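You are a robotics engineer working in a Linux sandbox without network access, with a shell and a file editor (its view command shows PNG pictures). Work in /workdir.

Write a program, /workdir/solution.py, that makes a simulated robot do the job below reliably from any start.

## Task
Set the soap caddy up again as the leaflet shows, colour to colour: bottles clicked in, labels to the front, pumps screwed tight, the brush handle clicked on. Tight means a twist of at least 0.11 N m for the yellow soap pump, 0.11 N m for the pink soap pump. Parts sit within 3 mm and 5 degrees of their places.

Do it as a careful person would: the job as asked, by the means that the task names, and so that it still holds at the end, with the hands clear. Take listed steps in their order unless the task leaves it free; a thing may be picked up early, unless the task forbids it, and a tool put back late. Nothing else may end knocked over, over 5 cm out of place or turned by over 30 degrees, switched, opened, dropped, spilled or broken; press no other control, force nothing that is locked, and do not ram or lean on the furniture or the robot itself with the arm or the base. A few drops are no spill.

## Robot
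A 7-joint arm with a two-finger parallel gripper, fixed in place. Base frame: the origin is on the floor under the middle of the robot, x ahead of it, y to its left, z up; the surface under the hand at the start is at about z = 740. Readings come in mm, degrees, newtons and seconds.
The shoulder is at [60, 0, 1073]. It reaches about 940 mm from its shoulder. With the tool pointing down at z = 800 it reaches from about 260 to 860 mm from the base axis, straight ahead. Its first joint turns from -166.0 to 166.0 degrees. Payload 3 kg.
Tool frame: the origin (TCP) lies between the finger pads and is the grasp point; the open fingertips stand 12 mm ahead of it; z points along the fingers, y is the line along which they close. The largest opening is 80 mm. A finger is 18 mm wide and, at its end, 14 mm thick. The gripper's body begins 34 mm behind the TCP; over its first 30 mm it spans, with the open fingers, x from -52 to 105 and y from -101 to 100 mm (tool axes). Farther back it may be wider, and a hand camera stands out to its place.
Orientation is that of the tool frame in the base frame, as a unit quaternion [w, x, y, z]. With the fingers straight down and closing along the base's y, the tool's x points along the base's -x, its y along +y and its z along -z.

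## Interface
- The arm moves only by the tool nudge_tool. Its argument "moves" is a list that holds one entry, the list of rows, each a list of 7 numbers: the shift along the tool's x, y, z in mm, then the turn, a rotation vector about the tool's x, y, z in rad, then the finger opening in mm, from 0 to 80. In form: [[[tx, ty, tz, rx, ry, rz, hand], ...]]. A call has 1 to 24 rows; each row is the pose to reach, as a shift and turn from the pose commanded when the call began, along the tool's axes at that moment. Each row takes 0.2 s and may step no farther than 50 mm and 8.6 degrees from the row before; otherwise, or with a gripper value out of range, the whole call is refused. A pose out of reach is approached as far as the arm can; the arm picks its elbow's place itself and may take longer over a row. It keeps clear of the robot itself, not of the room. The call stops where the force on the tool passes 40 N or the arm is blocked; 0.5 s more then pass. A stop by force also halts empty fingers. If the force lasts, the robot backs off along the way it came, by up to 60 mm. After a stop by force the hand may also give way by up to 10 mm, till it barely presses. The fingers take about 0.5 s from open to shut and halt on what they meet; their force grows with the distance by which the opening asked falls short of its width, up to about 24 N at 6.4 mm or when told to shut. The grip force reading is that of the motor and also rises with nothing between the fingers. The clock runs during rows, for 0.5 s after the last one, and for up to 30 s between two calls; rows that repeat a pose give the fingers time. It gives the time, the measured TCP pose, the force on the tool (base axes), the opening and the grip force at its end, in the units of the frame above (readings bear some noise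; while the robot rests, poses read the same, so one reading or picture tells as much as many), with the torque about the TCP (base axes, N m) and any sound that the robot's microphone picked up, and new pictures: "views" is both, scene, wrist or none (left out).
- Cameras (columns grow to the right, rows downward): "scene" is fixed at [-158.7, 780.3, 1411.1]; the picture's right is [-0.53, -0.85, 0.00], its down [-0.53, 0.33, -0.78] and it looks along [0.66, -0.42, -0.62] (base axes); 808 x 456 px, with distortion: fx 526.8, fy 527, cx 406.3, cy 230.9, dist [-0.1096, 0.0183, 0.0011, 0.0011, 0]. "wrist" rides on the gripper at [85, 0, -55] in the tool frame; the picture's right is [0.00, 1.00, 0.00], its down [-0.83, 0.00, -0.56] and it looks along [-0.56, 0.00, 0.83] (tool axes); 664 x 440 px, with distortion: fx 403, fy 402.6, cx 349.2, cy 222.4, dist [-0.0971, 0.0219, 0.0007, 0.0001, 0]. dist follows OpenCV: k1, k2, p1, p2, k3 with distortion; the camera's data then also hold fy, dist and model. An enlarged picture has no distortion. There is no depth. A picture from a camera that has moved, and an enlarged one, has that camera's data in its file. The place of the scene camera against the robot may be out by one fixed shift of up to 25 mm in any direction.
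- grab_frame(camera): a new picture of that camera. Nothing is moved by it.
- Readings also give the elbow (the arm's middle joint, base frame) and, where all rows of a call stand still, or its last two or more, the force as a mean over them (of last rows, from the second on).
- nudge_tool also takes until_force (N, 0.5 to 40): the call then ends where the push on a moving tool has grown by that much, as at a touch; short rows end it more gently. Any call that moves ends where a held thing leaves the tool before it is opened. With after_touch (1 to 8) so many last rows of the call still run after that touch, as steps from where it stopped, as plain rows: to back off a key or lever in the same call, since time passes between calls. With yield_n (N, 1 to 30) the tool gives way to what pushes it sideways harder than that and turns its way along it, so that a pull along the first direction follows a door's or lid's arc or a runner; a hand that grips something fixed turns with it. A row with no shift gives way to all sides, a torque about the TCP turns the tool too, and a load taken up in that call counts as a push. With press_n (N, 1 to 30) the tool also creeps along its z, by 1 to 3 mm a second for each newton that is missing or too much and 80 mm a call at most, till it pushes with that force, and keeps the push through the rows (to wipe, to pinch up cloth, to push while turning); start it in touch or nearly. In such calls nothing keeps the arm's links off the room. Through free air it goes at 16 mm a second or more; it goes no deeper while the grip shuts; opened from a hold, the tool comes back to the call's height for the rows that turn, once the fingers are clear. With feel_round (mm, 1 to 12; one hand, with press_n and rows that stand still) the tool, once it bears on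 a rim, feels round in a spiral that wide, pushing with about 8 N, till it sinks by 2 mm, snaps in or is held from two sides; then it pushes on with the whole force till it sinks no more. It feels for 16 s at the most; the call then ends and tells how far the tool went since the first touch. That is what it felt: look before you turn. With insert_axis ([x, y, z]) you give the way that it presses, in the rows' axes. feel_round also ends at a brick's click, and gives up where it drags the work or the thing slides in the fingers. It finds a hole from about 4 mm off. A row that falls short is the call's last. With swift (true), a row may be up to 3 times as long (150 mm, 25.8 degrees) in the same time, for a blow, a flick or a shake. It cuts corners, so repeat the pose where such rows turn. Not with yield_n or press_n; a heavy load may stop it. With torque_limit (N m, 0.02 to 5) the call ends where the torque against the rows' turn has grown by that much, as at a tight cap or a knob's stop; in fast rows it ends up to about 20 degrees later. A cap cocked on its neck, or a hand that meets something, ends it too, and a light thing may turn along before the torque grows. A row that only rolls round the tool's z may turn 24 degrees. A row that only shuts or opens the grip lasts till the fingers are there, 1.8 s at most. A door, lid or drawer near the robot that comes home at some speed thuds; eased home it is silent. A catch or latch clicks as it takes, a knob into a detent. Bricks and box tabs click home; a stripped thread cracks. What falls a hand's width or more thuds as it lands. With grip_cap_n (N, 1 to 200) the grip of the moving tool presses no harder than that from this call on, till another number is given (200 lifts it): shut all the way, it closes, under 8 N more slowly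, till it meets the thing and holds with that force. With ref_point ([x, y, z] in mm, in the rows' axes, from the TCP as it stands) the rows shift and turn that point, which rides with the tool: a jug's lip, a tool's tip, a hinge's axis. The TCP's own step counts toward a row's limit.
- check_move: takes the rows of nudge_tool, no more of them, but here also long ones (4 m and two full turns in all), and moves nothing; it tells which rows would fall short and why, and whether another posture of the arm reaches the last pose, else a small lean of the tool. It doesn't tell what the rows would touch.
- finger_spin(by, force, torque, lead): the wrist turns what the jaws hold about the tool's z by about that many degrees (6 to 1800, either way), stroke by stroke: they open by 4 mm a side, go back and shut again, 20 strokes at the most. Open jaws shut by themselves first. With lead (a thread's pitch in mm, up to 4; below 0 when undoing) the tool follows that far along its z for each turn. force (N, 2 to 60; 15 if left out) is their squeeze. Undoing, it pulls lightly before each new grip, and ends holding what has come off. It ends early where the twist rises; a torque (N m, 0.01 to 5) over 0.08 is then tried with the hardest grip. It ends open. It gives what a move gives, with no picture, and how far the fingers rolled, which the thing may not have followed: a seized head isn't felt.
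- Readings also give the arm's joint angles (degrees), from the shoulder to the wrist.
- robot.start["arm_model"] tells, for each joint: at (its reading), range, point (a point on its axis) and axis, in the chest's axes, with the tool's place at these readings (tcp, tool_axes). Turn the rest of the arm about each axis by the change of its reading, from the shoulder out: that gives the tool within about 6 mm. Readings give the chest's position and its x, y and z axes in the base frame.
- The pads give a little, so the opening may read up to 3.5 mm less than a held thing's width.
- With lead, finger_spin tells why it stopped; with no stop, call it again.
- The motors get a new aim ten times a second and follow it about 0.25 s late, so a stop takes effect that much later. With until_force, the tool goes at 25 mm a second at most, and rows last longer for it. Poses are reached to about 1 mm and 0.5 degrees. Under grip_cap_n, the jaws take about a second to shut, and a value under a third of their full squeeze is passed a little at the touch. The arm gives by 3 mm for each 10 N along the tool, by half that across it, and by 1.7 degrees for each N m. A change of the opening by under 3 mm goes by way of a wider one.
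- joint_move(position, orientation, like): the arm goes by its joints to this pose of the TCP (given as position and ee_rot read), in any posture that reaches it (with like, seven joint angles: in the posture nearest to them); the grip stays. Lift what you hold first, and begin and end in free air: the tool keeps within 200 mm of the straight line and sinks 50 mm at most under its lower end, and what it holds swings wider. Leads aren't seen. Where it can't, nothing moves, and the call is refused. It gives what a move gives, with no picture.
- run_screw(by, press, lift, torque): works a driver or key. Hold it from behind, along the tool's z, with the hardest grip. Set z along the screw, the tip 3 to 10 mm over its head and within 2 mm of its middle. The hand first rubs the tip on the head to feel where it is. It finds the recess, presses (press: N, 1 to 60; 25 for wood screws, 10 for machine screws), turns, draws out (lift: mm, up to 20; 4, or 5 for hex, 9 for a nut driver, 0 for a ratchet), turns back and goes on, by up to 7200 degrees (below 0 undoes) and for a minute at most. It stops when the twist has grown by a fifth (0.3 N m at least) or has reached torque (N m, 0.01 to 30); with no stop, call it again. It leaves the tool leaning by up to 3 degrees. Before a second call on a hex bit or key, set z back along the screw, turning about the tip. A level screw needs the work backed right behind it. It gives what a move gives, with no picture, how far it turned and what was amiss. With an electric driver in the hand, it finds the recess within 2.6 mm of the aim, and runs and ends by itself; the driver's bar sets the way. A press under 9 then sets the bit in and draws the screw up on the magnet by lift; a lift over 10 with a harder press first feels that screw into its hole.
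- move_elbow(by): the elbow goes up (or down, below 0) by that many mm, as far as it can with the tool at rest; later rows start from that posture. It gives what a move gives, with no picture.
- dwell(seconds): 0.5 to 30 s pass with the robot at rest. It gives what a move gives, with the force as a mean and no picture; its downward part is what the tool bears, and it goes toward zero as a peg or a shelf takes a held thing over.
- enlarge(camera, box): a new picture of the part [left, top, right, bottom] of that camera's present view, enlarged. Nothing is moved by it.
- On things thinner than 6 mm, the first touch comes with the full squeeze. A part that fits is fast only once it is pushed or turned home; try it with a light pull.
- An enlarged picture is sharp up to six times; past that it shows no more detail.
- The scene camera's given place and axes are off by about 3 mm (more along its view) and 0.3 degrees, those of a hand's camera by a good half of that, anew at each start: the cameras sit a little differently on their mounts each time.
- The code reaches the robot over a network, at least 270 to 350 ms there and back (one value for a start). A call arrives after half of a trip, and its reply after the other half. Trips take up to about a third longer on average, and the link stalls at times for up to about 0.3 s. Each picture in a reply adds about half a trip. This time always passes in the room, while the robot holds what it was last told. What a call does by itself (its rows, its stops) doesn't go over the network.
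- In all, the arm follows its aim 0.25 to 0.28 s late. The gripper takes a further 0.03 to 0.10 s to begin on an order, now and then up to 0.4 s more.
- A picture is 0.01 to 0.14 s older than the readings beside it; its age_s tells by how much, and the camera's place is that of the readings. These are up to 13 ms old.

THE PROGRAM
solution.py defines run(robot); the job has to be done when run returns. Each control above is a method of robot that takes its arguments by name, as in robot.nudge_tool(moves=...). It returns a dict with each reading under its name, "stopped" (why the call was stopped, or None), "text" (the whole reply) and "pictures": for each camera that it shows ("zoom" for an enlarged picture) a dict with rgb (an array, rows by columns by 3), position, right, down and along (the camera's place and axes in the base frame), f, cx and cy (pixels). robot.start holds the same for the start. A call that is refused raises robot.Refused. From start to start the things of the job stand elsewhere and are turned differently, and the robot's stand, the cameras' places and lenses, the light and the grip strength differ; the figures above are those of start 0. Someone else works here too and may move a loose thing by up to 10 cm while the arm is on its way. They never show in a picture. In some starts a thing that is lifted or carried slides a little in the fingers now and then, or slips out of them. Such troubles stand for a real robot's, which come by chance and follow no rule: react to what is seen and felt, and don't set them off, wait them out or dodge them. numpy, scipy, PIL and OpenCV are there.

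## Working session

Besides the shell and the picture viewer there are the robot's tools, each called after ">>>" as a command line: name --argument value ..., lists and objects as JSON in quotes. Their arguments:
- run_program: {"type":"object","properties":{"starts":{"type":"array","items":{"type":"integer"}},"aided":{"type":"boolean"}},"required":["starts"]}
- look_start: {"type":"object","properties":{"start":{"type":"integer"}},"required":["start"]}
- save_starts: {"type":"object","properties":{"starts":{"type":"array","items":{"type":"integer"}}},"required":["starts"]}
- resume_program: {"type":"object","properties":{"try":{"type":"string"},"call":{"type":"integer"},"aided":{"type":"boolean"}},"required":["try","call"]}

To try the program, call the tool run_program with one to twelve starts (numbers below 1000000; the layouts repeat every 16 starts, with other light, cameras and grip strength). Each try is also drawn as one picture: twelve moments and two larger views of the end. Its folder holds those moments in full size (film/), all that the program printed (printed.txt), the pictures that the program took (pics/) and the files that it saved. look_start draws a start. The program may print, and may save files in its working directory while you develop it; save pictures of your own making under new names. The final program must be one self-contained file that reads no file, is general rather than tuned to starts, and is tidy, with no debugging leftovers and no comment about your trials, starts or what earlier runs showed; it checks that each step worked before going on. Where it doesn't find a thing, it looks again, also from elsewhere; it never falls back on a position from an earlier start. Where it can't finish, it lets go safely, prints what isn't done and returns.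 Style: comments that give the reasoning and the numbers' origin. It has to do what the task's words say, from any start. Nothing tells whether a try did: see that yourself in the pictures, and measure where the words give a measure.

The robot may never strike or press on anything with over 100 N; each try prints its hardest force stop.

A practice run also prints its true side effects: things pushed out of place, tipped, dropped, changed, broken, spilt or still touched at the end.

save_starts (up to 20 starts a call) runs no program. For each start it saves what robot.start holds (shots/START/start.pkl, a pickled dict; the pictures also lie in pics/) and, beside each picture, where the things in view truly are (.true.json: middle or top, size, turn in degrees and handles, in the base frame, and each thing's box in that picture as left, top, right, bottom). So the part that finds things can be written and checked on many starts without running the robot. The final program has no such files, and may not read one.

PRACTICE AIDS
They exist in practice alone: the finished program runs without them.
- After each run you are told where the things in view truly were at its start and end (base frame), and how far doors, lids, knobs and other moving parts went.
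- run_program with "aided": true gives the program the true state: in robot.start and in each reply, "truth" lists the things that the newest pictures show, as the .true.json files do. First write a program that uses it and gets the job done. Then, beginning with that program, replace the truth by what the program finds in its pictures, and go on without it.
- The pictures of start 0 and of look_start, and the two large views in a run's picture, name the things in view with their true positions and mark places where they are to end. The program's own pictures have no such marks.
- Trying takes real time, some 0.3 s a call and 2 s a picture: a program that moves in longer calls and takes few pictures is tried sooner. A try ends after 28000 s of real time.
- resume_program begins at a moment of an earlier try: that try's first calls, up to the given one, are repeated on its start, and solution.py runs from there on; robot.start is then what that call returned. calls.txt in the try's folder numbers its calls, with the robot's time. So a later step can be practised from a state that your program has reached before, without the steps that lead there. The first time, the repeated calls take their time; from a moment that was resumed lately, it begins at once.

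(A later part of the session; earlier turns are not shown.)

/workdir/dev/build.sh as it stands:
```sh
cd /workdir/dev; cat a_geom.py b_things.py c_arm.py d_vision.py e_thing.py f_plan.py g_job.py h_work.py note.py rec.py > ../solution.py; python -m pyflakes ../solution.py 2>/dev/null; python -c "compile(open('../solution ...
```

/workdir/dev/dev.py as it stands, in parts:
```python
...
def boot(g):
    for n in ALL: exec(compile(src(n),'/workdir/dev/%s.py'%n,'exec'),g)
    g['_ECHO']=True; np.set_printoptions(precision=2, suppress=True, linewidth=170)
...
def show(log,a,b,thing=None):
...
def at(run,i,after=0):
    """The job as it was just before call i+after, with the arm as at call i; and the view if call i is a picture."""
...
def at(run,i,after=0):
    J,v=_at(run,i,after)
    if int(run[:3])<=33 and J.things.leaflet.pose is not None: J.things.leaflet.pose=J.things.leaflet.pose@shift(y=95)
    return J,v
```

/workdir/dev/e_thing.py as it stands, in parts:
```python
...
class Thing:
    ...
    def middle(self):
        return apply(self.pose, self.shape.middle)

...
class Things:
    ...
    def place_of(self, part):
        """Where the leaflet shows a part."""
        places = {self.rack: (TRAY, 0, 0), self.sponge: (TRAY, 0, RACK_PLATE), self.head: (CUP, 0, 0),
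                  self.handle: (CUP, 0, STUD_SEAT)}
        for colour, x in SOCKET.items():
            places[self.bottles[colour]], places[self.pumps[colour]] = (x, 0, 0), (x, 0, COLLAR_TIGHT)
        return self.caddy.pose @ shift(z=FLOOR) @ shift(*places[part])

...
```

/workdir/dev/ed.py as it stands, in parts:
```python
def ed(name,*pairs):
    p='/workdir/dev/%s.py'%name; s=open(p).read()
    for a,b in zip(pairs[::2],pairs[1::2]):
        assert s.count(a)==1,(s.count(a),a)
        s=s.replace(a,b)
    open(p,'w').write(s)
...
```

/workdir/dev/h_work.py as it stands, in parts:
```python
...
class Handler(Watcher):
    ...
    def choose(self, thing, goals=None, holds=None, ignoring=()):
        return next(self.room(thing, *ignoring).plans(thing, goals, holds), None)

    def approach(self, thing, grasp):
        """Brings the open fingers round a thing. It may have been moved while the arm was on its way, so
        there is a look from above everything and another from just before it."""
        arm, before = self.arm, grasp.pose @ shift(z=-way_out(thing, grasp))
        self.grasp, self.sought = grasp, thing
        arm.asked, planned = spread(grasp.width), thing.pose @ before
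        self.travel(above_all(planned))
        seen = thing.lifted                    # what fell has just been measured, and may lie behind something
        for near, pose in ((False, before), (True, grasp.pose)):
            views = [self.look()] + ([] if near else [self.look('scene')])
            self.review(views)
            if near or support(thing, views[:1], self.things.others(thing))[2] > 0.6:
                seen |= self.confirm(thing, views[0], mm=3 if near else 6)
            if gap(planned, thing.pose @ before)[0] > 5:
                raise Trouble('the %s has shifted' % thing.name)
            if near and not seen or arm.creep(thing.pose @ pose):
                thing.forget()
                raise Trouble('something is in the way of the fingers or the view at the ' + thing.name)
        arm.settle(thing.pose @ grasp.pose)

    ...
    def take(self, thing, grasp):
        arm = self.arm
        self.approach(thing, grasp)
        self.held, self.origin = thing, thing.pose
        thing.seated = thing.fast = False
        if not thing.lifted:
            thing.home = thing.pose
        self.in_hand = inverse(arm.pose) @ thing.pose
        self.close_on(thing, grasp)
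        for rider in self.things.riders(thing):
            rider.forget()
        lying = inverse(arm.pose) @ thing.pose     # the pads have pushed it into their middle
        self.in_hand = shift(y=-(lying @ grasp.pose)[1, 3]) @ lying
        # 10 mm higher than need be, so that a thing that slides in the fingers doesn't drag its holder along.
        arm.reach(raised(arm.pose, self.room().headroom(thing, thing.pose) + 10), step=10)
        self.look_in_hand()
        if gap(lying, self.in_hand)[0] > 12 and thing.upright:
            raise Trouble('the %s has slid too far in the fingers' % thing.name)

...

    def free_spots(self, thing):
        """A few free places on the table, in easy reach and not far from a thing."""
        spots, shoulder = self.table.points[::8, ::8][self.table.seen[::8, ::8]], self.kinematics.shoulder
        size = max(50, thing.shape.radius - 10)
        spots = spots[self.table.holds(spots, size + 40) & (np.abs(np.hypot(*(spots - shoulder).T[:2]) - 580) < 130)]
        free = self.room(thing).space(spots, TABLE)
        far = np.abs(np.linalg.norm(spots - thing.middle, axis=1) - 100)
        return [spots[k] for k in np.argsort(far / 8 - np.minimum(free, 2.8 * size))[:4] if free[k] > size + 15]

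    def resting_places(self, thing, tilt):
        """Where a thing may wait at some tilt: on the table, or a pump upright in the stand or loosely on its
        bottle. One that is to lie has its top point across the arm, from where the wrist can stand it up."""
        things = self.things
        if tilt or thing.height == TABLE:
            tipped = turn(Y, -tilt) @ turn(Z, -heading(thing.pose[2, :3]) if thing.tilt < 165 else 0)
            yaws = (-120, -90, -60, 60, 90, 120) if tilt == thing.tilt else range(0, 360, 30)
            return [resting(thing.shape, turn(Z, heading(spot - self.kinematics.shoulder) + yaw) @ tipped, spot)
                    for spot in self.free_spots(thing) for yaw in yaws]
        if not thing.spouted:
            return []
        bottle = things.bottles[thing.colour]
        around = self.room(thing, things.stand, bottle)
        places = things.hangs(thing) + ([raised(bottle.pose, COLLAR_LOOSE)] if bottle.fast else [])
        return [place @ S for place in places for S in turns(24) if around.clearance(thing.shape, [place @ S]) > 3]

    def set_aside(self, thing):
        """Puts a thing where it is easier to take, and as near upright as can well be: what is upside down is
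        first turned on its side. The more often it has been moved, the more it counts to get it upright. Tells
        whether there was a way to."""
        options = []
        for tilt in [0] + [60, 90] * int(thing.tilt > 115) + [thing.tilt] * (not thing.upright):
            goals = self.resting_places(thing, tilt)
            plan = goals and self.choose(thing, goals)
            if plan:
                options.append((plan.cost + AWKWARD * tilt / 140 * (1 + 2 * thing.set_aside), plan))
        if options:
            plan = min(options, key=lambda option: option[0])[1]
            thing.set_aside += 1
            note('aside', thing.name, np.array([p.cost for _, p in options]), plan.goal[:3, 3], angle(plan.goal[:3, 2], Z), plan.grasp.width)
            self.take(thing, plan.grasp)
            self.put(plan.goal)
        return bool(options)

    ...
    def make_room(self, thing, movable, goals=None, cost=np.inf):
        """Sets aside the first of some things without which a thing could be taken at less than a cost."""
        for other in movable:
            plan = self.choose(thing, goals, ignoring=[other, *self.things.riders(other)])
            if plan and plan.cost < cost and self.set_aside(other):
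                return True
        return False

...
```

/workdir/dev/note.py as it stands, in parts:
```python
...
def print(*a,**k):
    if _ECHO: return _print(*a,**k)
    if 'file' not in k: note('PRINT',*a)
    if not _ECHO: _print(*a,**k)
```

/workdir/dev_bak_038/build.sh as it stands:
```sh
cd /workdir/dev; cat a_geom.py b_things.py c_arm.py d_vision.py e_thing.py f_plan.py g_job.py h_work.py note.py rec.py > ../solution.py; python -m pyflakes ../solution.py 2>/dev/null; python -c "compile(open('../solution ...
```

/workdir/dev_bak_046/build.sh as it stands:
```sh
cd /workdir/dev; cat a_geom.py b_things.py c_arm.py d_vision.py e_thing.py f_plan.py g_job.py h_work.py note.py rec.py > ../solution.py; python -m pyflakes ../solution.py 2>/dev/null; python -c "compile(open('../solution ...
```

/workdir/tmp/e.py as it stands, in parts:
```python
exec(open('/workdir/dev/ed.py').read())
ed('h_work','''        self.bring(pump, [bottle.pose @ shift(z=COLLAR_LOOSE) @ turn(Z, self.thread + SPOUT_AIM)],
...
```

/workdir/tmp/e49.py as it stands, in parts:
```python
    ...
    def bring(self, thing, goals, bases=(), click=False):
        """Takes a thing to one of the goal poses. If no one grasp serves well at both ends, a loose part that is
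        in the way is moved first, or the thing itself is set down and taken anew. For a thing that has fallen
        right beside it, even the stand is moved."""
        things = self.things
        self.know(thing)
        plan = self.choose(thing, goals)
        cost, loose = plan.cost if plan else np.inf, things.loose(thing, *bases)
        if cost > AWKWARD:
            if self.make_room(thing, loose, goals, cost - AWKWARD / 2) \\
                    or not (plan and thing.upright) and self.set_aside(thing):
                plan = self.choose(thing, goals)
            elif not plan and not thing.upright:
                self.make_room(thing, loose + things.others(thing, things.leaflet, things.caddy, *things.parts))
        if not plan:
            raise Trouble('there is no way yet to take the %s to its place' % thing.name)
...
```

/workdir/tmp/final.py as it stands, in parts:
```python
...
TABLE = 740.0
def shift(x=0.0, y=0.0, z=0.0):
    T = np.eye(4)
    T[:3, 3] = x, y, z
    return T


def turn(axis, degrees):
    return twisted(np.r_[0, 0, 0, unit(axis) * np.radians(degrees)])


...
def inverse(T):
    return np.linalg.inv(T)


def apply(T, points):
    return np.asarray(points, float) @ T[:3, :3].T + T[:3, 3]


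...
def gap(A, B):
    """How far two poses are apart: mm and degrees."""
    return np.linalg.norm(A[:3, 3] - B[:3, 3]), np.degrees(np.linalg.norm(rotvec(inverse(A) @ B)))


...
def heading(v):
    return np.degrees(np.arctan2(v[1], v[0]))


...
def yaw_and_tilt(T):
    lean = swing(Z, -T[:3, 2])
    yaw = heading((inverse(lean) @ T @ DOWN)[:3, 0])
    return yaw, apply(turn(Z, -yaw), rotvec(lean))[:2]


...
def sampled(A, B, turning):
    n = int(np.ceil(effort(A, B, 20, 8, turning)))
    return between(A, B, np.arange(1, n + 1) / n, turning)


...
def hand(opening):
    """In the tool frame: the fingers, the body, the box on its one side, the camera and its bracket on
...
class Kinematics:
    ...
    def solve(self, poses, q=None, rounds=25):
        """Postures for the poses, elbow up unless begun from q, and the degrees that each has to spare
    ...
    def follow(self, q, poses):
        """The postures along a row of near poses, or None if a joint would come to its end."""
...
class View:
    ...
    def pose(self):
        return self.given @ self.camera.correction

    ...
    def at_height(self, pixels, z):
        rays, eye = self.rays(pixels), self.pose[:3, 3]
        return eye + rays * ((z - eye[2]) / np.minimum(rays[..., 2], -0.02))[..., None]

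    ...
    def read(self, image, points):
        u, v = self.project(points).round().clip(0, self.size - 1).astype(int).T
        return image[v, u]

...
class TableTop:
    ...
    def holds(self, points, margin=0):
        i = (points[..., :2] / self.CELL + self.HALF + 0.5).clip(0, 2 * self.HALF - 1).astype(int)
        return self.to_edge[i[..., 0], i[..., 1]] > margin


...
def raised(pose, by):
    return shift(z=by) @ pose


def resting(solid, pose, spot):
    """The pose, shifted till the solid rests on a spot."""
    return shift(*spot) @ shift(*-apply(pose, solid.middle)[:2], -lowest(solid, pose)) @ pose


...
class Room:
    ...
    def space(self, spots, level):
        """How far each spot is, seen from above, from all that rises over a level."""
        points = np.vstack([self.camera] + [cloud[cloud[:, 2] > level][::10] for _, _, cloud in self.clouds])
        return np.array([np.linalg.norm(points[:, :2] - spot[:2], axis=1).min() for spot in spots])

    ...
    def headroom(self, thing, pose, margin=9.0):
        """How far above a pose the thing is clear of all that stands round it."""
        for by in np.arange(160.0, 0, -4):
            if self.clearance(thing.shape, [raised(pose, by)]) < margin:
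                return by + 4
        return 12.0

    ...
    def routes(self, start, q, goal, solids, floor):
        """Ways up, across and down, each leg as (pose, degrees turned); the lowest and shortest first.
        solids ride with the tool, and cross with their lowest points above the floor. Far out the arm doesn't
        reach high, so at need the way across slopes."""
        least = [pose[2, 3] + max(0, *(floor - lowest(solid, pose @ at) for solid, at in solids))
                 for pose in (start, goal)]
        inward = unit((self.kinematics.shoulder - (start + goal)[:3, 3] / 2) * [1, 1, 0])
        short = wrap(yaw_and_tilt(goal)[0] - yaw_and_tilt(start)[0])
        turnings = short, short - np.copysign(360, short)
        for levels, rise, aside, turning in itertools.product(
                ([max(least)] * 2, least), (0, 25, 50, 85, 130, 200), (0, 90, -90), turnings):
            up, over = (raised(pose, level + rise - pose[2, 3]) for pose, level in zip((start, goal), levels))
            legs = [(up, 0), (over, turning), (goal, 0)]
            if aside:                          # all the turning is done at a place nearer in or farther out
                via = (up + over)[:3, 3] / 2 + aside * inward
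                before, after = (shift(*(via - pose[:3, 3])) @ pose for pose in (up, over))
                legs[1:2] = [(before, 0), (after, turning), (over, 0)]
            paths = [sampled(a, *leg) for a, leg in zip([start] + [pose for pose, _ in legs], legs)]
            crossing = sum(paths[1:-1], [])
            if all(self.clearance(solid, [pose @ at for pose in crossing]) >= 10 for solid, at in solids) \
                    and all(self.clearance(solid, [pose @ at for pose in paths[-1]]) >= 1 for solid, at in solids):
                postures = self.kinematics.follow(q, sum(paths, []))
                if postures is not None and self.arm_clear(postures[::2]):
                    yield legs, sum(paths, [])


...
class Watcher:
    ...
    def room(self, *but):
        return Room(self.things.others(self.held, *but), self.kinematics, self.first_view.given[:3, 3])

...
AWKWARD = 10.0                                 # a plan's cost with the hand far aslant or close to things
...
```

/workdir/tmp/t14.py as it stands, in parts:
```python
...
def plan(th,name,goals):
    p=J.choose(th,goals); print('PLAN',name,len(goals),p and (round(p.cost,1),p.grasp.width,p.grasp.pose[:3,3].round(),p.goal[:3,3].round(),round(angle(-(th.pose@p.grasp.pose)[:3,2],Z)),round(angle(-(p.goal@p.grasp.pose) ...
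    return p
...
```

```bash
cd /workdir; cat dev/e_thing.py; grep -n "class TableTop" -A48 dev/d_vision.py
```

```text
# ---------------------------------------------------------------------------
# What is known of each thing, and the ways to hold it
# ---------------------------------------------------------------------------

# pose: the tool in the thing's frame; width: what the fingers should find; cost: 0 for the best way
Grasp = collections.namedtuple('Grasp', 'pose width cost')
ROUND = range(0, 360, 15)
LEANS = [0] + [side * lean for lean in (10, 20, 32, 45, 58, 70, 80, 90, 102, 115, 128) for side in (1, -1)]


def turns(count):
    return np.array([turn(Z, k * 360 / count) for k in range(count)])


def grasps(point, width, yaws, cost=0.0, leans=LEANS, backs=(0, 6), plumb=0.0):
    """The hand leans only about the line along which it closes, so that the pads lie flat; plumb is the lean
    at which it points straight down. It may stay a few mm back, to keep the fingertips off what lies below."""
    return [Grasp(shift(*point) @ turn(Z, yaw) @ turn(Y, plumb + lean) @ DOWN @ shift(z=-back), width,
                  cost + abs(lean) / 15 + (back / 4 if min(backs) == 0 else 0))
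            for yaw in yaws for lean in leans for back in backs]


class Thing:
    """colour is the one to search for; lookalikes are the turns that leave the outline much the same;
    same are those that change nothing; height is the level at which the origin stands at the start;
    depth is how much higher than in its place it stands if it meets the place's rim; waists are the
    (height, width, cost) of the places at which a round thing can be taken when it lies."""

    def __init__(self, name, pieces, colour, holds=(), lookalikes=1, same=1, height=TABLE, depth=12.0, spacing=3.0,
                 printed=False, waists=()):
        self.name, self.shape, self.colour, self.printed = name, Shape(pieces, spacing), colour, printed
        self.marks, self.holds, self.height, self.depth = Marks(self.shape), holds, height, depth
        self.lookalikes, self.same, self.waists = turns(lookalikes), turns(same), waists
        self.spouted = lookalikes > 4
        self.lever = 0.7 * self.shape.radius
        self.pose = None                       # None while it isn't known
        self.likely = []                       # poses to try first when looking for it
        self.views = []                        # those taken since it last moved
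        self.way_known = False                 # whether its lookalikes are told apart
        self.lifted = False                    # whether the hand has had it, so that it may be anywhere
        self.seated = False                    # set in by the hand, which felt it go home
        self.fast = False                      # clicked in, or screwed tight
        self.set_aside = 0                     # how many times
        self.home = None                       # where the hand first took it from
        self.spoilt = []                       # grasps with which something has gone wrong

    @property
    def middle(self):
        return apply(self.pose, self.shape.middle)

    @property
    def tilt(self):
        return angle(self.pose[:3, 2], Z)

    @property
    def upright(self):
        return self.tilt < 8

    def ways_to_hold(self):
        """Across a waist the hand closes along a level line, or nearly, where it has room beside the thing."""
        up = heading(self.pose[2, :3])
        return self.holds + [
            grasp for (z, width, cost), side, roll in itertools.product(self.waists, (1, -1), (0, 12, -12, 24, -24))
            for grasp in grasps((0, 0, z), width, [up + 90 - 90 * side + roll], cost + abs(roll) / 12,
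                                range(-60, 61, 15), (0, 4, 8), side * self.tilt) if self.tilt > 30]

    def covers(self, point, margin=0):
        """Whether a point is over its foot."""
        return self.pose is not None and \
            (np.abs(apply(inverse(self.pose), point)[:2]) < self.shape.corners.max(0)[:2] + margin).all()

    def off(self, goal):
        """How far it is from a pose: its middle in mm, and in degrees."""
        turned = angle(self.pose[:3, 2], goal[:3, 2]) if len(self.same) > 4 else \
            min(gap(self.pose @ S, goal)[1] for S in self.same)
        return np.linalg.norm(self.middle - apply(goal, self.shape.middle)), turned

    def near(self, goal, mm, degrees):
        return self.pose is not None and (np.array(self.off(goal)) < (mm, degrees)).all()

    def forget(self):
        if self.pose is not None:
            self.likely = [self.pose] + self.likely[:2]
        self.pose, self.views, self.way_known = None, [], False


class Things:
    def __init__(self):
        across, along = (0, 180), (90, 270)
        self.leaflet = Thing('leaflet', leaflet_pieces(), GREY, spacing=8, printed=True)
        self.caddy = Thing('caddy', caddy_pieces(), GREY, lookalikes=2)
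        self.stand = Thing('drying stand', stand_pieces(), WOOD, same=2, holds=[
            grasp for x in (0, -14, 14, -28, 28) for grasp in grasps((x, 0, 77), 50, across, abs(x) / 7)])
        # The rack is held across its two top bars, or at need by the legs of one hoop or across its plate.
        self.rack = Thing('rack', rack_pieces(), GREY, same=2, depth=8, spacing=2, holds=(
            [grasp for x in (0, -12, 12, -23, 23) for grasp in grasps((x, 0, 41), 44, across, abs(x) / 12)]
            + grasps((0, -17, 26), 64, along, 5) + grasps((0, 17, 26), 64, along, 5)
            + grasps((0, 0, 2), 44, across, 5, plumb=180)))
        # Fingertips 43 mm over the sponge's foot stay above the rack's bars.
        self.sponge = Thing('sponge', sponge_pieces(), PURPLE, lookalikes=2, holds=(
            grasps((0, 0, 55), 27, across, backs=(0, 2)) + grasps((0, 0, 44), 27, across, 2)
            + grasps((0, 0, 42), 74, along, 3) + grasps((-22, 0, 44), 27, across, 4)
            + grasps((22, 0, 44), 27, across, 4)))
        # The cup's rim comes 20 mm up the brush head, and the pads take the wood above it.
        self.head = Thing('brush head', head_pieces(), WOOD, same=24, waists=[(25, 42, 2)], holds=(
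            grasps((0, 0, 33), 42, ROUND, backs=(0, 3)) + grasps((0, 0, 25), 42, ROUND, 2)))
        # At 86 mm the handle is as deep in the hand as it goes, with most to spare if it slides.
        self.handle = Thing('brush handle', handle_pieces(), WOOD, same=24, height=TABLE + 8, holds=(
            grasps((0, 0, 86), 25, ROUND, backs=(0,)) + grasps((0, 0, 97), 25, ROUND, 1.5, backs=(0,))),
            waists=((106, 25, 2), (97, 25, 1), (80, 24, 0), (60, 23, 0), (40, 22, 1), (20, 21, 2), (8, 19, 3)))
        self.bottles, self.pumps = {}, {}
        for colour, word in ((YELLOW, 'yellow'), (PINK, 'pink')):
            self.bottles[colour] = Thing(word + ' bottle', bottle_pieces(colour), colour, lookalikes=4, holds=(
                grasps((0, 0, 83), 54, across + along) + grasps((0, 0, 72), 54, across + along, 1, backs=(0, 8, 14))
                + [grasp for z, side in itertools.product((47, 22), (90, -90))
                   for grasp in grasps((0, 0, z), 54, across + along, 6, range(-45, 46, 15), (4, 14), side)]))
            # At 17 mm up the collar the pump's head stays 3 mm clear of the hand's body. A pump that lies with
            # its spout up can only be taken by its head.
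            self.pumps[colour] = Thing(word + ' pump', pump_pieces(colour), colour, lookalikes=90, spacing=2,
                                       height=TABLE + SHELF, depth=5, holds=(
                grasps((0, 0, 17), 34, ROUND, backs=(0,)) + grasps((0, 0, 11), 34, ROUND, 1, backs=(0, 5))
                + grasps((0, 0, 41), 23, ROUND, 5, backs=(0, 4, 8))),
                waists=((9, 34, 0), (41, 23, 3), (-20, 6, 4), (-42, 6, 5), (-62, 6, 6)))
        # Large and plainly coloured things come first: what they account for can't mislead the later ones.
        self.all = [self.leaflet, self.caddy, *self.bottles.values(), self.sponge, self.stand, *self.pumps.values(),
                    self.handle, self.head, self.rack]
        self.parts = [thing for thing in self.all if thing not in (self.leaflet, self.caddy, self.stand)]

    def others(self, *but):
        return [thing for thing in self.all if thing.pose is not None and thing not in but]

    def loose(self, *but):
        """The parts that haven't been set in."""
        return [thing for thing in self.others(*but) if thing in self.parts and not thing.seated]

    def riders(self, base):
        """What stands or hangs in a thing."""
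        return [thing for thing in self.others(base) if base.upright and base.covers(thing.middle)
                and thing.pose[2, 3] > base.pose[2, 3] + 2]

    def hangs(self, thing):
        """A pump or the handle may hang in any of the stand's holes."""
        if self.stand.pose is None or thing.height == TABLE:
            return []
        return [self.stand.pose @ shift(x, 0, thing.height - TABLE) for x in STAND_HOLES]

    def place_of(self, part):
        """Where the leaflet shows a part."""
        places = {self.rack: (TRAY, 0, 0), self.sponge: (TRAY, 0, RACK_PLATE), self.head: (CUP, 0, 0),
                  self.handle: (CUP, 0, STUD_SEAT)}
        for colour, x in SOCKET.items():
            places[self.bottles[colour]], places[self.pumps[colour]] = (x, 0, 0), (x, 0, COLLAR_TIGHT)
        return self.caddy.pose @ shift(z=FLOOR) @ shift(*places[part])

    def askew(self, part):
        """The rack may come to stand with one edge on the tray's rim, or with both."""
        if part is not self.rack:
            return []
        place, half = self.place_of(part), part.shape.corners.max(0)
        return [place @ shift(*(4 * way + high * Z)) @ turn(np.cross(way, Z), np.degrees(slope / abs(half @ way)))
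                for way in (X, -X, Y, -Y) for high, slope in ((part.depth / 2, part.depth / 2), (part.depth, 0))]

    def in_place(self, part):
        """Within the task's 3 mm and 5 degrees. A catch or a thread leaves a part less play than that; so what
        pictures show beyond it, up to half as much again, is their error."""
        return self.caddy.pose is not None and part.near(self.place_of(part), *((4.5, 7.5) if part.fast else (3, 5)))
134:class TableTop:
135-    """The part of the table that some views show, on a grid of 5 mm."""
136-    CELL, HALF = 5, 300
137-
138-    def __init__(self, views):
139-        x = (np.arange(2 * self.HALF) - self.HALF) * self.CELL
140-        self.points = np.dstack([*np.meshgrid(x, x, indexing='ij'), np.full((len(x),) * 2, TABLE)])
141-        blue = np.zeros(self.points.shape[:2], np.uint8)
142-        for view in views:
143-            u, v = view.project(self.points).clip(-9, 9999).astype(np.float32).transpose(2, 0, 1)
144-            blue |= cv2.remap((view.colours == BLUE).astype(np.uint8), u, v, cv2.INTER_NEAREST)
145-        blue = cv2.morphologyEx(blue, cv2.MORPH_OPEN, np.ones((5, 5), np.uint8))
146-        outlines = cv2.findContours(blue, cv2.RETR_EXTERNAL, cv2.CHAIN_APPROX_SIMPLE)[0]
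147-        if not outlines:
148-            raise Trouble('the table is not in view')
149-        self.seen = blue > 0
150-        self.inside = cv2.fillConvexPoly(np.zeros_like(blue), cv2.convexHull(max(outlines, key=cv2.contourArea)), 1)
151-        self.to_edge = cv2.distanceTransform(self.inside, cv2.DIST_L2, 3) * self.CELL
152-
153-    def holds(self, points, margin=0):
154-        i = (points[..., :2] / self.CELL + self.HALF + 0.5).clip(0, 2 * self.HALF - 1).astype(int)
155-        return self.to_edge[i[..., 0], i[..., 1]] > margin
156-
157-
158-class Marks:
159-    """Points on a shape, and a halo of points 5 mm round it, each weighted by how much it shows from each
160-    direction. A pose scores near 1 where the points have the shape's colours and the halo has not."""
161-
162-    def __init__(self, shape, count=260):
163-        pick = np.linspace(0, len(shape.skin) - 1, count).astype(int)
164-        skin, normals, colours = shape.skin[pick], shape.skin_normal[pick], shape.skin_colour[pick]
165-        halo, weights = skin + (5 + shape.radius / 25) * normals, []
166-        for d in DIRECTIONS:
167-            eye = shape.middle + 20 * shape.radius * d
168-            facing = np.maximum(normals @ d, 0) * ~shape.hides(skin + 0.5 * normals, eye)
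169-            beside = ~shape.hides(halo + 3 * shape.radius * unit(halo - eye), eye, grow=2)
170-            weights.append(np.r_[facing, beside * 0.6 * facing.sum() / max(1, beside.sum())])
171-        self.weights = (np.array(weights) / np.array(weights)[:, :count].sum(1).mean()).astype(np.float32)
172-        self.points = np.c_[np.vstack([skin, halo]), np.ones(2 * count)].T.astype(np.float32)
173-        self.says = np.vstack([AGREEMENT[colours], -np.maximum(AGREEMENT[colours], 0)]).ravel()
174-        self.rows = np.arange(2 * count) * AGREEMENT.shape[1]
175-
176-    def score(self, poses, view, colours):
177-        seen = inverse(view.pose) @ poses
178-        p = (view.K @ seen[:, :3]).astype(np.float32) @ self.points
179-        depth = np.maximum(p[:, 2], 1e-3)
180-        u, v = ((p[:, i] / depth + 0.5).clip(0, view.size[i] - 1).astype(np.int32) for i in (0, 1))
181-        to_eye = -np.einsum('nji,nj->ni', seen[:, :3, :3], seen[:, :3, 3])
182-        weights = self.weights[(to_eye @ DIRECTIONS.T).argmax(1)]
```

```bash
cd /workdir; export OMP_NUM_THREADS=1 OPENBLAS_NUM_THREADS=1; cat > tmp/t90.py <<'E'
exec(open('/workdir/dev/dev.py').read()); boot(globals())
for i in (160,185,213):
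    J,_=at('046_start208',i,1)
    print(i)
    for t in J.things.all:
        if t.pose is not None: print('  ',t.name,t.middle.round(),round(t.tilt), round(heading(t.pose[:3,2])), J.table.to_edge[tuple((t.middle[:2]/5+300.5).astype(int))])
    y=J.by['yellow bottle']; p=J.by['pink bottle']
    goals=J.things.place_of(y)@y.same
    for ig in ([],[p]):
        pl=J.choose(y,goals,ignoring=ig); print(ig and 'ign', pl and (pl.cost, np.degrees(yaw_and_tilt(y.pose@pl.grasp.pose)[1]), (y.pose@pl.grasp.pose)[:3,3]))
        pl=J.choose(y,None,ignoring=ig); print(' free', pl and (pl.cost, np.degrees(yaw_and_tilt(y.pose@pl.grasp.pose)[1]), (y.pose@pl.grasp.pose)[:3,3]))
show(J.log,213,223)
E
python tmp/t90.py
```

```text
160
   leaflet [754. 660. 872.] 0 58 121.16553
   caddy [566. 380. 761.] 0 9 237.55609
   yellow bottle [347. 567. 767.] 92 132 210.17007
   pink bottle [405. 611. 796.] 0 162 280.7066
   sponge [592. 397. 786.] 0 55 264.9421
   drying stand [762. 293. 781.] 0 -129 308.09262
   yellow pump [734. 342. 811.] 0 -128 326.56064
   pink pump [753. 290. 811.] 0 -114 306.02115
   brush handle [780. 241. 806.] 1 25 258.0956
   brush head [526. 350. 778.] 0 0 189.63057
   rack [591. 398. 776.] 0 63 267.0136
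[] None
 free None
ign (np.float64(9.683925376327153), array([-0.06, 59.54]), array([325.17, 590.92, 769.13]))
 free (np.float64(4.084881839562633), array([-0.05, 46.54]), array([328.67, 587.1 , 766.09]))
185
   leaflet [754. 660. 872.] 0 58 121.16553
   caddy [566. 380. 761.] 0 9 237.55609
   yellow bottle [347. 567. 767.] 92 132 210.17007
   pink bottle [140. 700. 796.] 0 160 162.24455
   sponge [592. 397. 786.] 0 55 264.9421
   drying stand [762. 293. 781.] 0 -129 308.09262
   yellow pump [734. 342. 811.] 0 -128 326.56064
   pink pump [753. 290. 811.] 0 -114 306.02115
   brush handle [780. 241. 806.] 1 25 258.0956
   brush head [526. 350. 778.] 0 0 189.63057
   rack [591. 398. 776.] 0 63 267.0136
[] None
 free (np.float64(4.084881839562633), array([-0.05, 46.54]), array([328.67, 587.1 , 766.09]))
ign (np.float64(9.683925376327153), array([-0.06, 59.54]), array([325.17, 590.92, 769.13]))
 free (np.float64(4.084881839562633), array([-0.05, 46.54]), array([328.67, 587.1 , 766.09]))
213
   leaflet [754. 660. 872.] 0 58 121.16553
   caddy [566. 380. 761.] 0 9 237.55609
   yellow bottle [347. 567. 767.] 92 132 210.17007
   pink bottle [139. 620. 796.] 0 9 107.47252
   sponge [592. 397. 786.] 0 55 264.9421
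   drying stand [762. 293. 781.] 0 -129 308.09262
   yellow pump [734. 342. 811.] 0 -128 326.56064
   pink pump [753. 290. 811.] 0 -114 306.02115
   brush handle [780. 241. 806.] 1 25 258.0956
   brush head [526. 350. 778.] 0 0 189.63057
   rack [591. 398. 776.] 0 63 267.0136
[] None
 free (np.float64(4.4461545243345295), array([-0.05, 33.54]), array([328.67, 587.1 , 766.09]))
ign (np.float64(9.683925376327153), array([-0.06, 59.54]), array([325.17, 590.92, 769.13]))
 free (np.float64(4.084881839562633), array([-0.05, 46.54]), array([328.67, 587.1 , 766.09]))
213 nudge 1x[0.0,0.0,0.0,0.0,0.0,0.0] g80  t445.3 p[136.8,612.6,942.8] y68.1 f[0.02,-0.02,0.06] tq0.01 w80.2
214 check
215 nudge 19x[-3.5,0.3,0.0,-1.7,1.2,-89.9] g66  t454.8 p[137.8,615.9,942.4] y158.0 f[-0.2,-0.1,-0.2] tq-0.01 w65.4
216 nudge 19x[-0.4,-3.6,-0.2,-0.5,0.8,-89.9] g66  t459.5 p[138.9,619.7,942.8] y-112.2 f[-0.1,-0.8,0.6] tq-0.01 w65.4
217 grab_ wrist
218 grab_ scene
219 nudge 14x[-0.0,0.3,68.8,0.0,-0.0,0.9] g66 {'until_': 3.5} t464.8 p[139.2,619.5,873.7] y-112.7 f[-0.6,-0.8,-0.6] tq-0.02 w65.4
220 grab_ wrist
221 nudge 24x[-0.4,0.5,50.9,0.2,-0.0,-180.0] g66 {'until_': 3.5} t469.9 p[137.5,619.0,850.1] y-28.0 f[0.1,0.3,-0.7] tq0.01 w65.4
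222 nudge 20x[-1.7,1.1,27.1,-0.2,0.0,-95.1] g66  t472.1 p[140.1,619.2,849.1] y-27.4 f[-0.1,-0.1,-0.4] tq-0.01 w65.4
223 nudge 7x[0.0,0.0,-40.0,-0.0,0.0,0.0] g66  t474.4 p[139.2,618.9,889.2] y-27.4 f[-0.6,-0.8,-0.3] tq0.01 w65.4
```

```bash
cd /workdir; export OMP_NUM_THREADS=1 OPENBLAS_NUM_THREADS=1; cat > tmp/t91.py <<'E'
exec(open('/workdir/dev/dev.py').read()); boot(globals())
J,_=at('046_start201',575,0)
show(J.log,568,577)
h=J.held; print(h and h.name, J.arm.joints, J.arm.pose[:3,3], yaw_and_tilt(J.arm.pose))
for t in J.things.all:
    if t.pose is not None: print('  ',t.name,t.middle.round(),round(t.tilt))
goal=J.things.place_of(h)
for yaw in range(0,360,30):
    g=goal@turn(Z,yaw)
    hover=J.room().headroom(h,g); tool=raised(g,hover)@inverse(J.in_hand)
    solids=[(hand(float(round(J.arm.width))),np.eye(4)),(h.shape,J.in_hand)]
    r=list(itertools.islice(J.room().routes(J.arm.pose,J.arm.joints,tool,solids,TABLE+15),2))
    print(yaw,hover,tool[:3,3].round(),J.kinematics.solve([tool])[1],len(r))
for up in range(0,120,10): print(up,J.kinematics.follow(J.arm.joints,sampled(J.arm.pose,raised(J.arm.pose,up+.1),0)) is not None)
E
python tmp/t91.py
```

```text
568 grab_ wrist
569 grab_ scene
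570 nudge 13x[20.9,-0.2,56.7,-0.1,-0.0,-0.0] g37 {'until_': 3.5} t1255.8 p[876.9,222.9,884.8] y15.7 f[0.1,0.3,-0.2] tq0.01 w37.2
571 grab_ wrist
572 nudge 9x[0.3,0.0,42.3,-0.5,0.4,-2.3] g37 {'until_': 3.5} t1259.3 p[891.0,225.9,846.0] y18.1 f[-0.2,-0.3,0.0] tq0.01 w37.2
573 nudge 1x[0.0,0.0,0.0,0.0,0.0,0.0] g0  t1260.6 p[890.9,226.2,845.9] y18.1 f[-0.03,-0.34,0.07] tq-0.03 w24.0
574 nudge 15x[-31.9,0.1,-88.9,-0.0,0.0,0.1] g0  t1264.4 p[890.7,226.6,938.1] y18.1 f[-0.4,0.4,-0.8] tq0.04 w24.0
575 grab_ wrist
576 nudge 7x[-10.3,0.5,-28.9,0.0,-0.0,-0.0] g0 {'until_': 3.5} t1270.4 p[889.8,227.0,969.4] y18.1 f[0.3,0.0,-1.4] tq0.00 w24.0
577 check
brush handle [ 21.2  63.  -13.4  46.   16.   52.5  -8.6] [890.7 226.6 938.1] (np.float64(18.102459786649298), array([ 0.01, -0.34]))
   leaflet [727. 705. 872.] 0
   caddy [606. 466. 761.] 0
   yellow bottle [514. 531. 810.] 0
   pink bottle [699. 401. 810.] 0
   sponge [582. 484. 786.] 0
   drying stand [841. 251. 781.] 0
   yellow pump [509. 522. 841.] 0
   pink pump [694. 392. 841.] 0
   brush handle [891. 227. 898.] 0
   brush head [647. 437. 778.] 0
   rack [581. 484. 776.] 0
0 20.0 [647. 437. 908.] [62.81] 0
30 20.0 [647. 437. 908.] [58.24] 0
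60 20.0 [647. 437. 908.] [62.53] 0
90 20.0 [647. 437. 908.] [54.41] 0
120 20.0 [648. 437. 908.] [42.08] 0
150 20.0 [648. 437. 908.] [26.09] 0
180 20.0 [648. 437. 908.] [5.47] 0
210 20.0 [648. 437. 908.] [-1.] 0
240 20.0 [647. 437. 908.] [-1.] 0
270 20.0 [647. 437. 908.] [-1.] 0
300 20.0 [647. 437. 908.] [16.84] 0
330 20.0 [647. 437. 908.] [44.14] 0
0 True
10 True
20 True
30 True
40 True
50 True
60 True
70 True
80 True
90 False
100 False
110 False
```

```bash
cd /workdir; export OMP_NUM_THREADS=1 OPENBLAS_NUM_THREADS=1; cat dev/ed.py; cat > tmp/e200.py <<'E'
exec(open('/workdir/dev/ed.py').read())
ed('f_plan','''reach high, so at need the way across slopes."""''','''reach high, so at need the way across slopes, and the way up draws in."""''',
'''        for levels, rise, aside, turning in itertools.product(
                ([max(least)] * 2, least), (0, 25, 50, 85, 130, 200), (0, 90, -90), turnings):
            up, over = (raised(pose, level + rise - pose[2, 3]) for pose, level in zip((start, goal), levels))
''','''        for (levels, drawn_in), rise, aside, turning in itertools.product(
                (([max(least)] * 2, 0), (least, 0), (least, 70)), (0, 25, 50, 85, 130, 200), (0, 90, -90), turnings):
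            up, over = (raised(pose, level + rise - pose[2, 3]) for pose, level in zip((start, goal), levels))
            up = shift(*(drawn_in * inward)) @ up
''',
'''            crossing = sum(paths[1:-1], [])''','''            crossing = sum(paths[0 if drawn_in else 1:-1], [])''')
ed('d_vision','''    def holds(self, points, margin=0):
        i = (points[..., :2] / self.CELL + self.HALF + 0.5).clip(0, 2 * self.HALF - 1).astype(int)
        return self.to_edge[i[..., 0], i[..., 1]] > margin
''','''    def margin(self, points):
        """How far in from the edge some points are."""
        i = (points[..., :2] / self.CELL + self.HALF + 0.5).clip(0, 2 * self.HALF - 1).astype(int)
        return self.to_edge[i[..., 0], i[..., 1]]
''')
ed('e_thing','''        self.set_aside = 0                     # how many times''','''        self.waits = 0                         # how often it has been set aside''')
ed('h_work','''        if not thing.lifted:
            thing.home''','''        if not thing.lifted:
            thing.home''',
'''            if gap(planned, thing.pose @ before)[0] > 5:''','''            if max(np.divide(gap(planned, thing.pose @ before), (5, 15))) > 1:''',
'''    def free_spots(self, thing):
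        """A few free places on the table, in easy reach and not far from a thing."""
        spots, shoulder = self.table.points[::8, ::8][self.table.seen[::8, ::8]], self.kinematics.shoulder
        size = max(50, thing.shape.radius - 10)
        spots = spots[self.table.holds(spots, size + 40) & (np.abs(np.hypot(*(spots - shoulder).T[:2]) - 580) < 130)]
        free = self.room(thing).space(spots, TABLE)
        far = np.abs(np.linalg.norm(spots - thing.middle, axis=1) - 100)
        return [spots[k] for k in np.argsort(far / 8 - np.minimum(free, 2.8 * size))[:4] if free[k] > size + 15]

    def resting_places(self, thing, tilt):''','''    def free_spots(self, thing, needed=None):
        """A few free places on the table: in easy reach, not far from a thing, well in from the edge, and out of
        the way of the hand and the wrist at the pose that is needed next."""
        spots, shoulder = self.table.points[::8, ::8][self.table.seen[::8, ::8]], self.kinematics.shoulder
        size = max(50, thing.shape.radius - 10)
        spots = spots[(self.table.margin(spots) > size + 40) & (abs(np.hypot(*(spots - shoulder).T[:2]) - 580) < 130)]
        free = self.room(thing).space(spots, TABLE)
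        for back in range(0, 301, 50) if needed is not None else ():
            free = np.minimum(free, np.hypot(*(spots - apply(needed, -back * Z)).T[:2]) - 80)
        far = np.abs(np.linalg.norm(spots - thing.middle, axis=1) - 100)
        cost = far / 8 - np.minimum(free, 2.8 * size) - np.minimum(self.table.margin(spots), 220) / 2
        return [spots[k] for k in np.argsort(cost) if free[k] > size + 15][:4]

    def resting_places(self, thing, tilt, needed):''',
'''for spot in self.free_spots(thing) for yaw in yaws]''','''for spot in self.free_spots(thing, needed) for yaw in yaws]''',
'''    def set_aside(self, thing):''','''    def set_aside(self, thing, needed=None):''',
'''self.resting_places(thing, tilt)''','''self.resting_places(thing, tilt, needed)''',
'''(1 + 2 * thing.set_aside)''','''(1 + 2 * thing.waits)''',
'''thing.set_aside += 1''','''thing.waits += 1''',
'''and self.set_aside(other):''','''and self.set_aside(other, thing.pose @ plan.grasp.pose):''',
'''            if self.make_room(thing, loose, goals, cost - AWKWARD / 2) \\''','''            if self.make_room(thing, [other for other in loose if not other.waits], goals, cost - AWKWARD / 2) \\''')
E
python tmp/e200.py; grep -n "holds(" dev/[a-h]_*.py
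```

```text
def ed(name,*pairs):
    p='/workdir/dev/%s.py'%name; s=open(p).read()
    for a,b in zip(pairs[::2],pairs[1::2]):
        assert s.count(a)==1,(s.count(a),a)
        s=s.replace(a,b)
    open(p,'w').write(s)
def swap(name,start,end,new):
    p='/workdir/dev/%s.py'%name; s=open(p).read(); assert s.count(start)==1,(s.count(start),start); a=s.index(start); b=s.index(end,a+1) if end else len(s)
    open(p,'w').write(s[:a]+new+s[b:])
dev/d_vision.py:128:            outside = (~table.holds(self.at_height(grid, TABLE))).astype(np.uint8)
dev/d_vision.py:221:        return poses if self.table is None else poses[self.table.holds(poses[:, :3, 3])]
```

```bash
cd /workdir; export OMP_NUM_THREADS=1 OPENBLAS_NUM_THREADS=1; cat > tmp/e201.py <<'E'
exec(open('/workdir/dev/ed.py').read())
ed('d_vision','''(~table.holds(self.at_height(grid, TABLE))).astype(np.uint8)''','''(table.margin(self.at_height(grid, TABLE)) == 0).astype(np.uint8)''',
'''poses[self.table.holds(poses[:, :3, 3])]''','''poses[self.table.margin(poses[:, :3, 3]) > 0]''')
E
python tmp/e201.py; python tmp/t91.py | sed -n 23,34p; cat > tmp/t92.py <<'E'
exec(open('/workdir/dev/dev.py').read()); boot(globals())
J,_=at('046_start208',160,1)
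y=J.by['yellow bottle']; p=J.by['pink bottle']
goals=J.things.place_of(y)@y.same
pl=J.choose(y,goals,ignoring=[p])
for need in (None,y.pose@pl.grasp.pose):
    s=np.array(J.free_spots(p,need)); print(s, J.table.margin(s))
    keep=p.pose
    for q in s:
        p.pose=resting(p.shape,keep,q); r=J.choose(y,goals); print(r and r.cost)
    p.pose=keep
E
python tmp/t92.py
```

```text
0 20.0 [647. 437. 908.] [62.81] 2
30 20.0 [647. 437. 908.] [58.24] 2
60 20.0 [647. 437. 908.] [62.53] 2
90 20.0 [647. 437. 908.] [54.41] 2
120 20.0 [648. 437. 908.] [42.08] 2
150 20.0 [648. 437. 908.] [26.09] 2
180 20.0 [648. 437. 908.] [5.47] 0
210 20.0 [648. 437. 908.] [-1.] 0
240 20.0 [647. 437. 908.] [-1.] 0
270 20.0 [647. 437. 908.] [-1.] 0
300 20.0 [647. 437. 908.] [16.84] 2
330 20.0 [647. 437. 908.] [44.14] 2
[[140. 700. 740.]
 [180. 660. 740.]
 [140. 660. 740.]
 [100. 700. 740.]] [162.24 162.24 134.86 134.86]
None
None
None
9.683925376327153
[[500. 500. 740.]
 [460. 460. 740.]
 [460. 500. 740.]
 [420. 460. 740.]] [271.79 217.02 244.4  189.63]
9.683925376327153
9.683925376327153
9.683925376327153
9.683925376327153
```

```bash
cd /workdir; export OMP_NUM_THREADS=1 OPENBLAS_NUM_THREADS=1; cat > tmp/e202.py <<'E'
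exec(open('/workdir/dev/ed.py').read())
ed('h_work','''def free_spots(self, thing, needed=None):''','''def free_spots(self, thing, needed=()):''',
'''the way of the hand and the wrist at the pose that is needed next."""''','''the way of the hand and the wrist at the poses that are needed next."""''',
'''        for back in range(0, 301, 50) if needed is not None else ():
            free = np.minimum(free, np.hypot(*(spots - apply(needed, -back * Z)).T[:2]) - 80)''',
'''        for tool, back in itertools.product(needed, range(0, 301, 50)):
            free = np.minimum(free, np.hypot(*(spots - apply(tool, -back * Z)).T[:2]) - 80)''',
'''def set_aside(self, thing, needed=None):''','''def set_aside(self, thing, needed=()):''',
'''            if plan and plan.cost < cost and self.set_aside(other, thing.pose @ plan.grasp.pose):
                return True
''','''            if plan and plan.cost < cost:
                places = [thing.pose] if goals is None else [thing.pose, plan.goal]
                if self.set_aside(other, [place @ plan.grasp.pose for place in places]):
                    return True
''',
'''[other for other in loose if not other.waits]''','''[other for other in loose if other.waits < 2]''')
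E
python tmp/e202.py; sed -i 's/for need in (None,y.pose@pl.grasp.pose)/for need in ((),[y.pose@pl.grasp.pose,pl.goal@pl.grasp.pose])/' tmp/t92.py; python tmp/t92.py; bash dev/build.sh
```

```text
[[140. 700. 740.]
 [180. 660. 740.]
 [140. 660. 740.]
 [100. 700. 740.]] [162.24 162.24 134.86 134.86]
None
None
None
9.683925376327153
[[460. 460. 740.]
 [420. 460. 740.]
 [620. 180. 740.]
 [620. 140. 740.]] [217.02 189.63 136.93 109.54]
9.683925376327153
9.683925376327153
9.683925376327153
9.683925376327153
```

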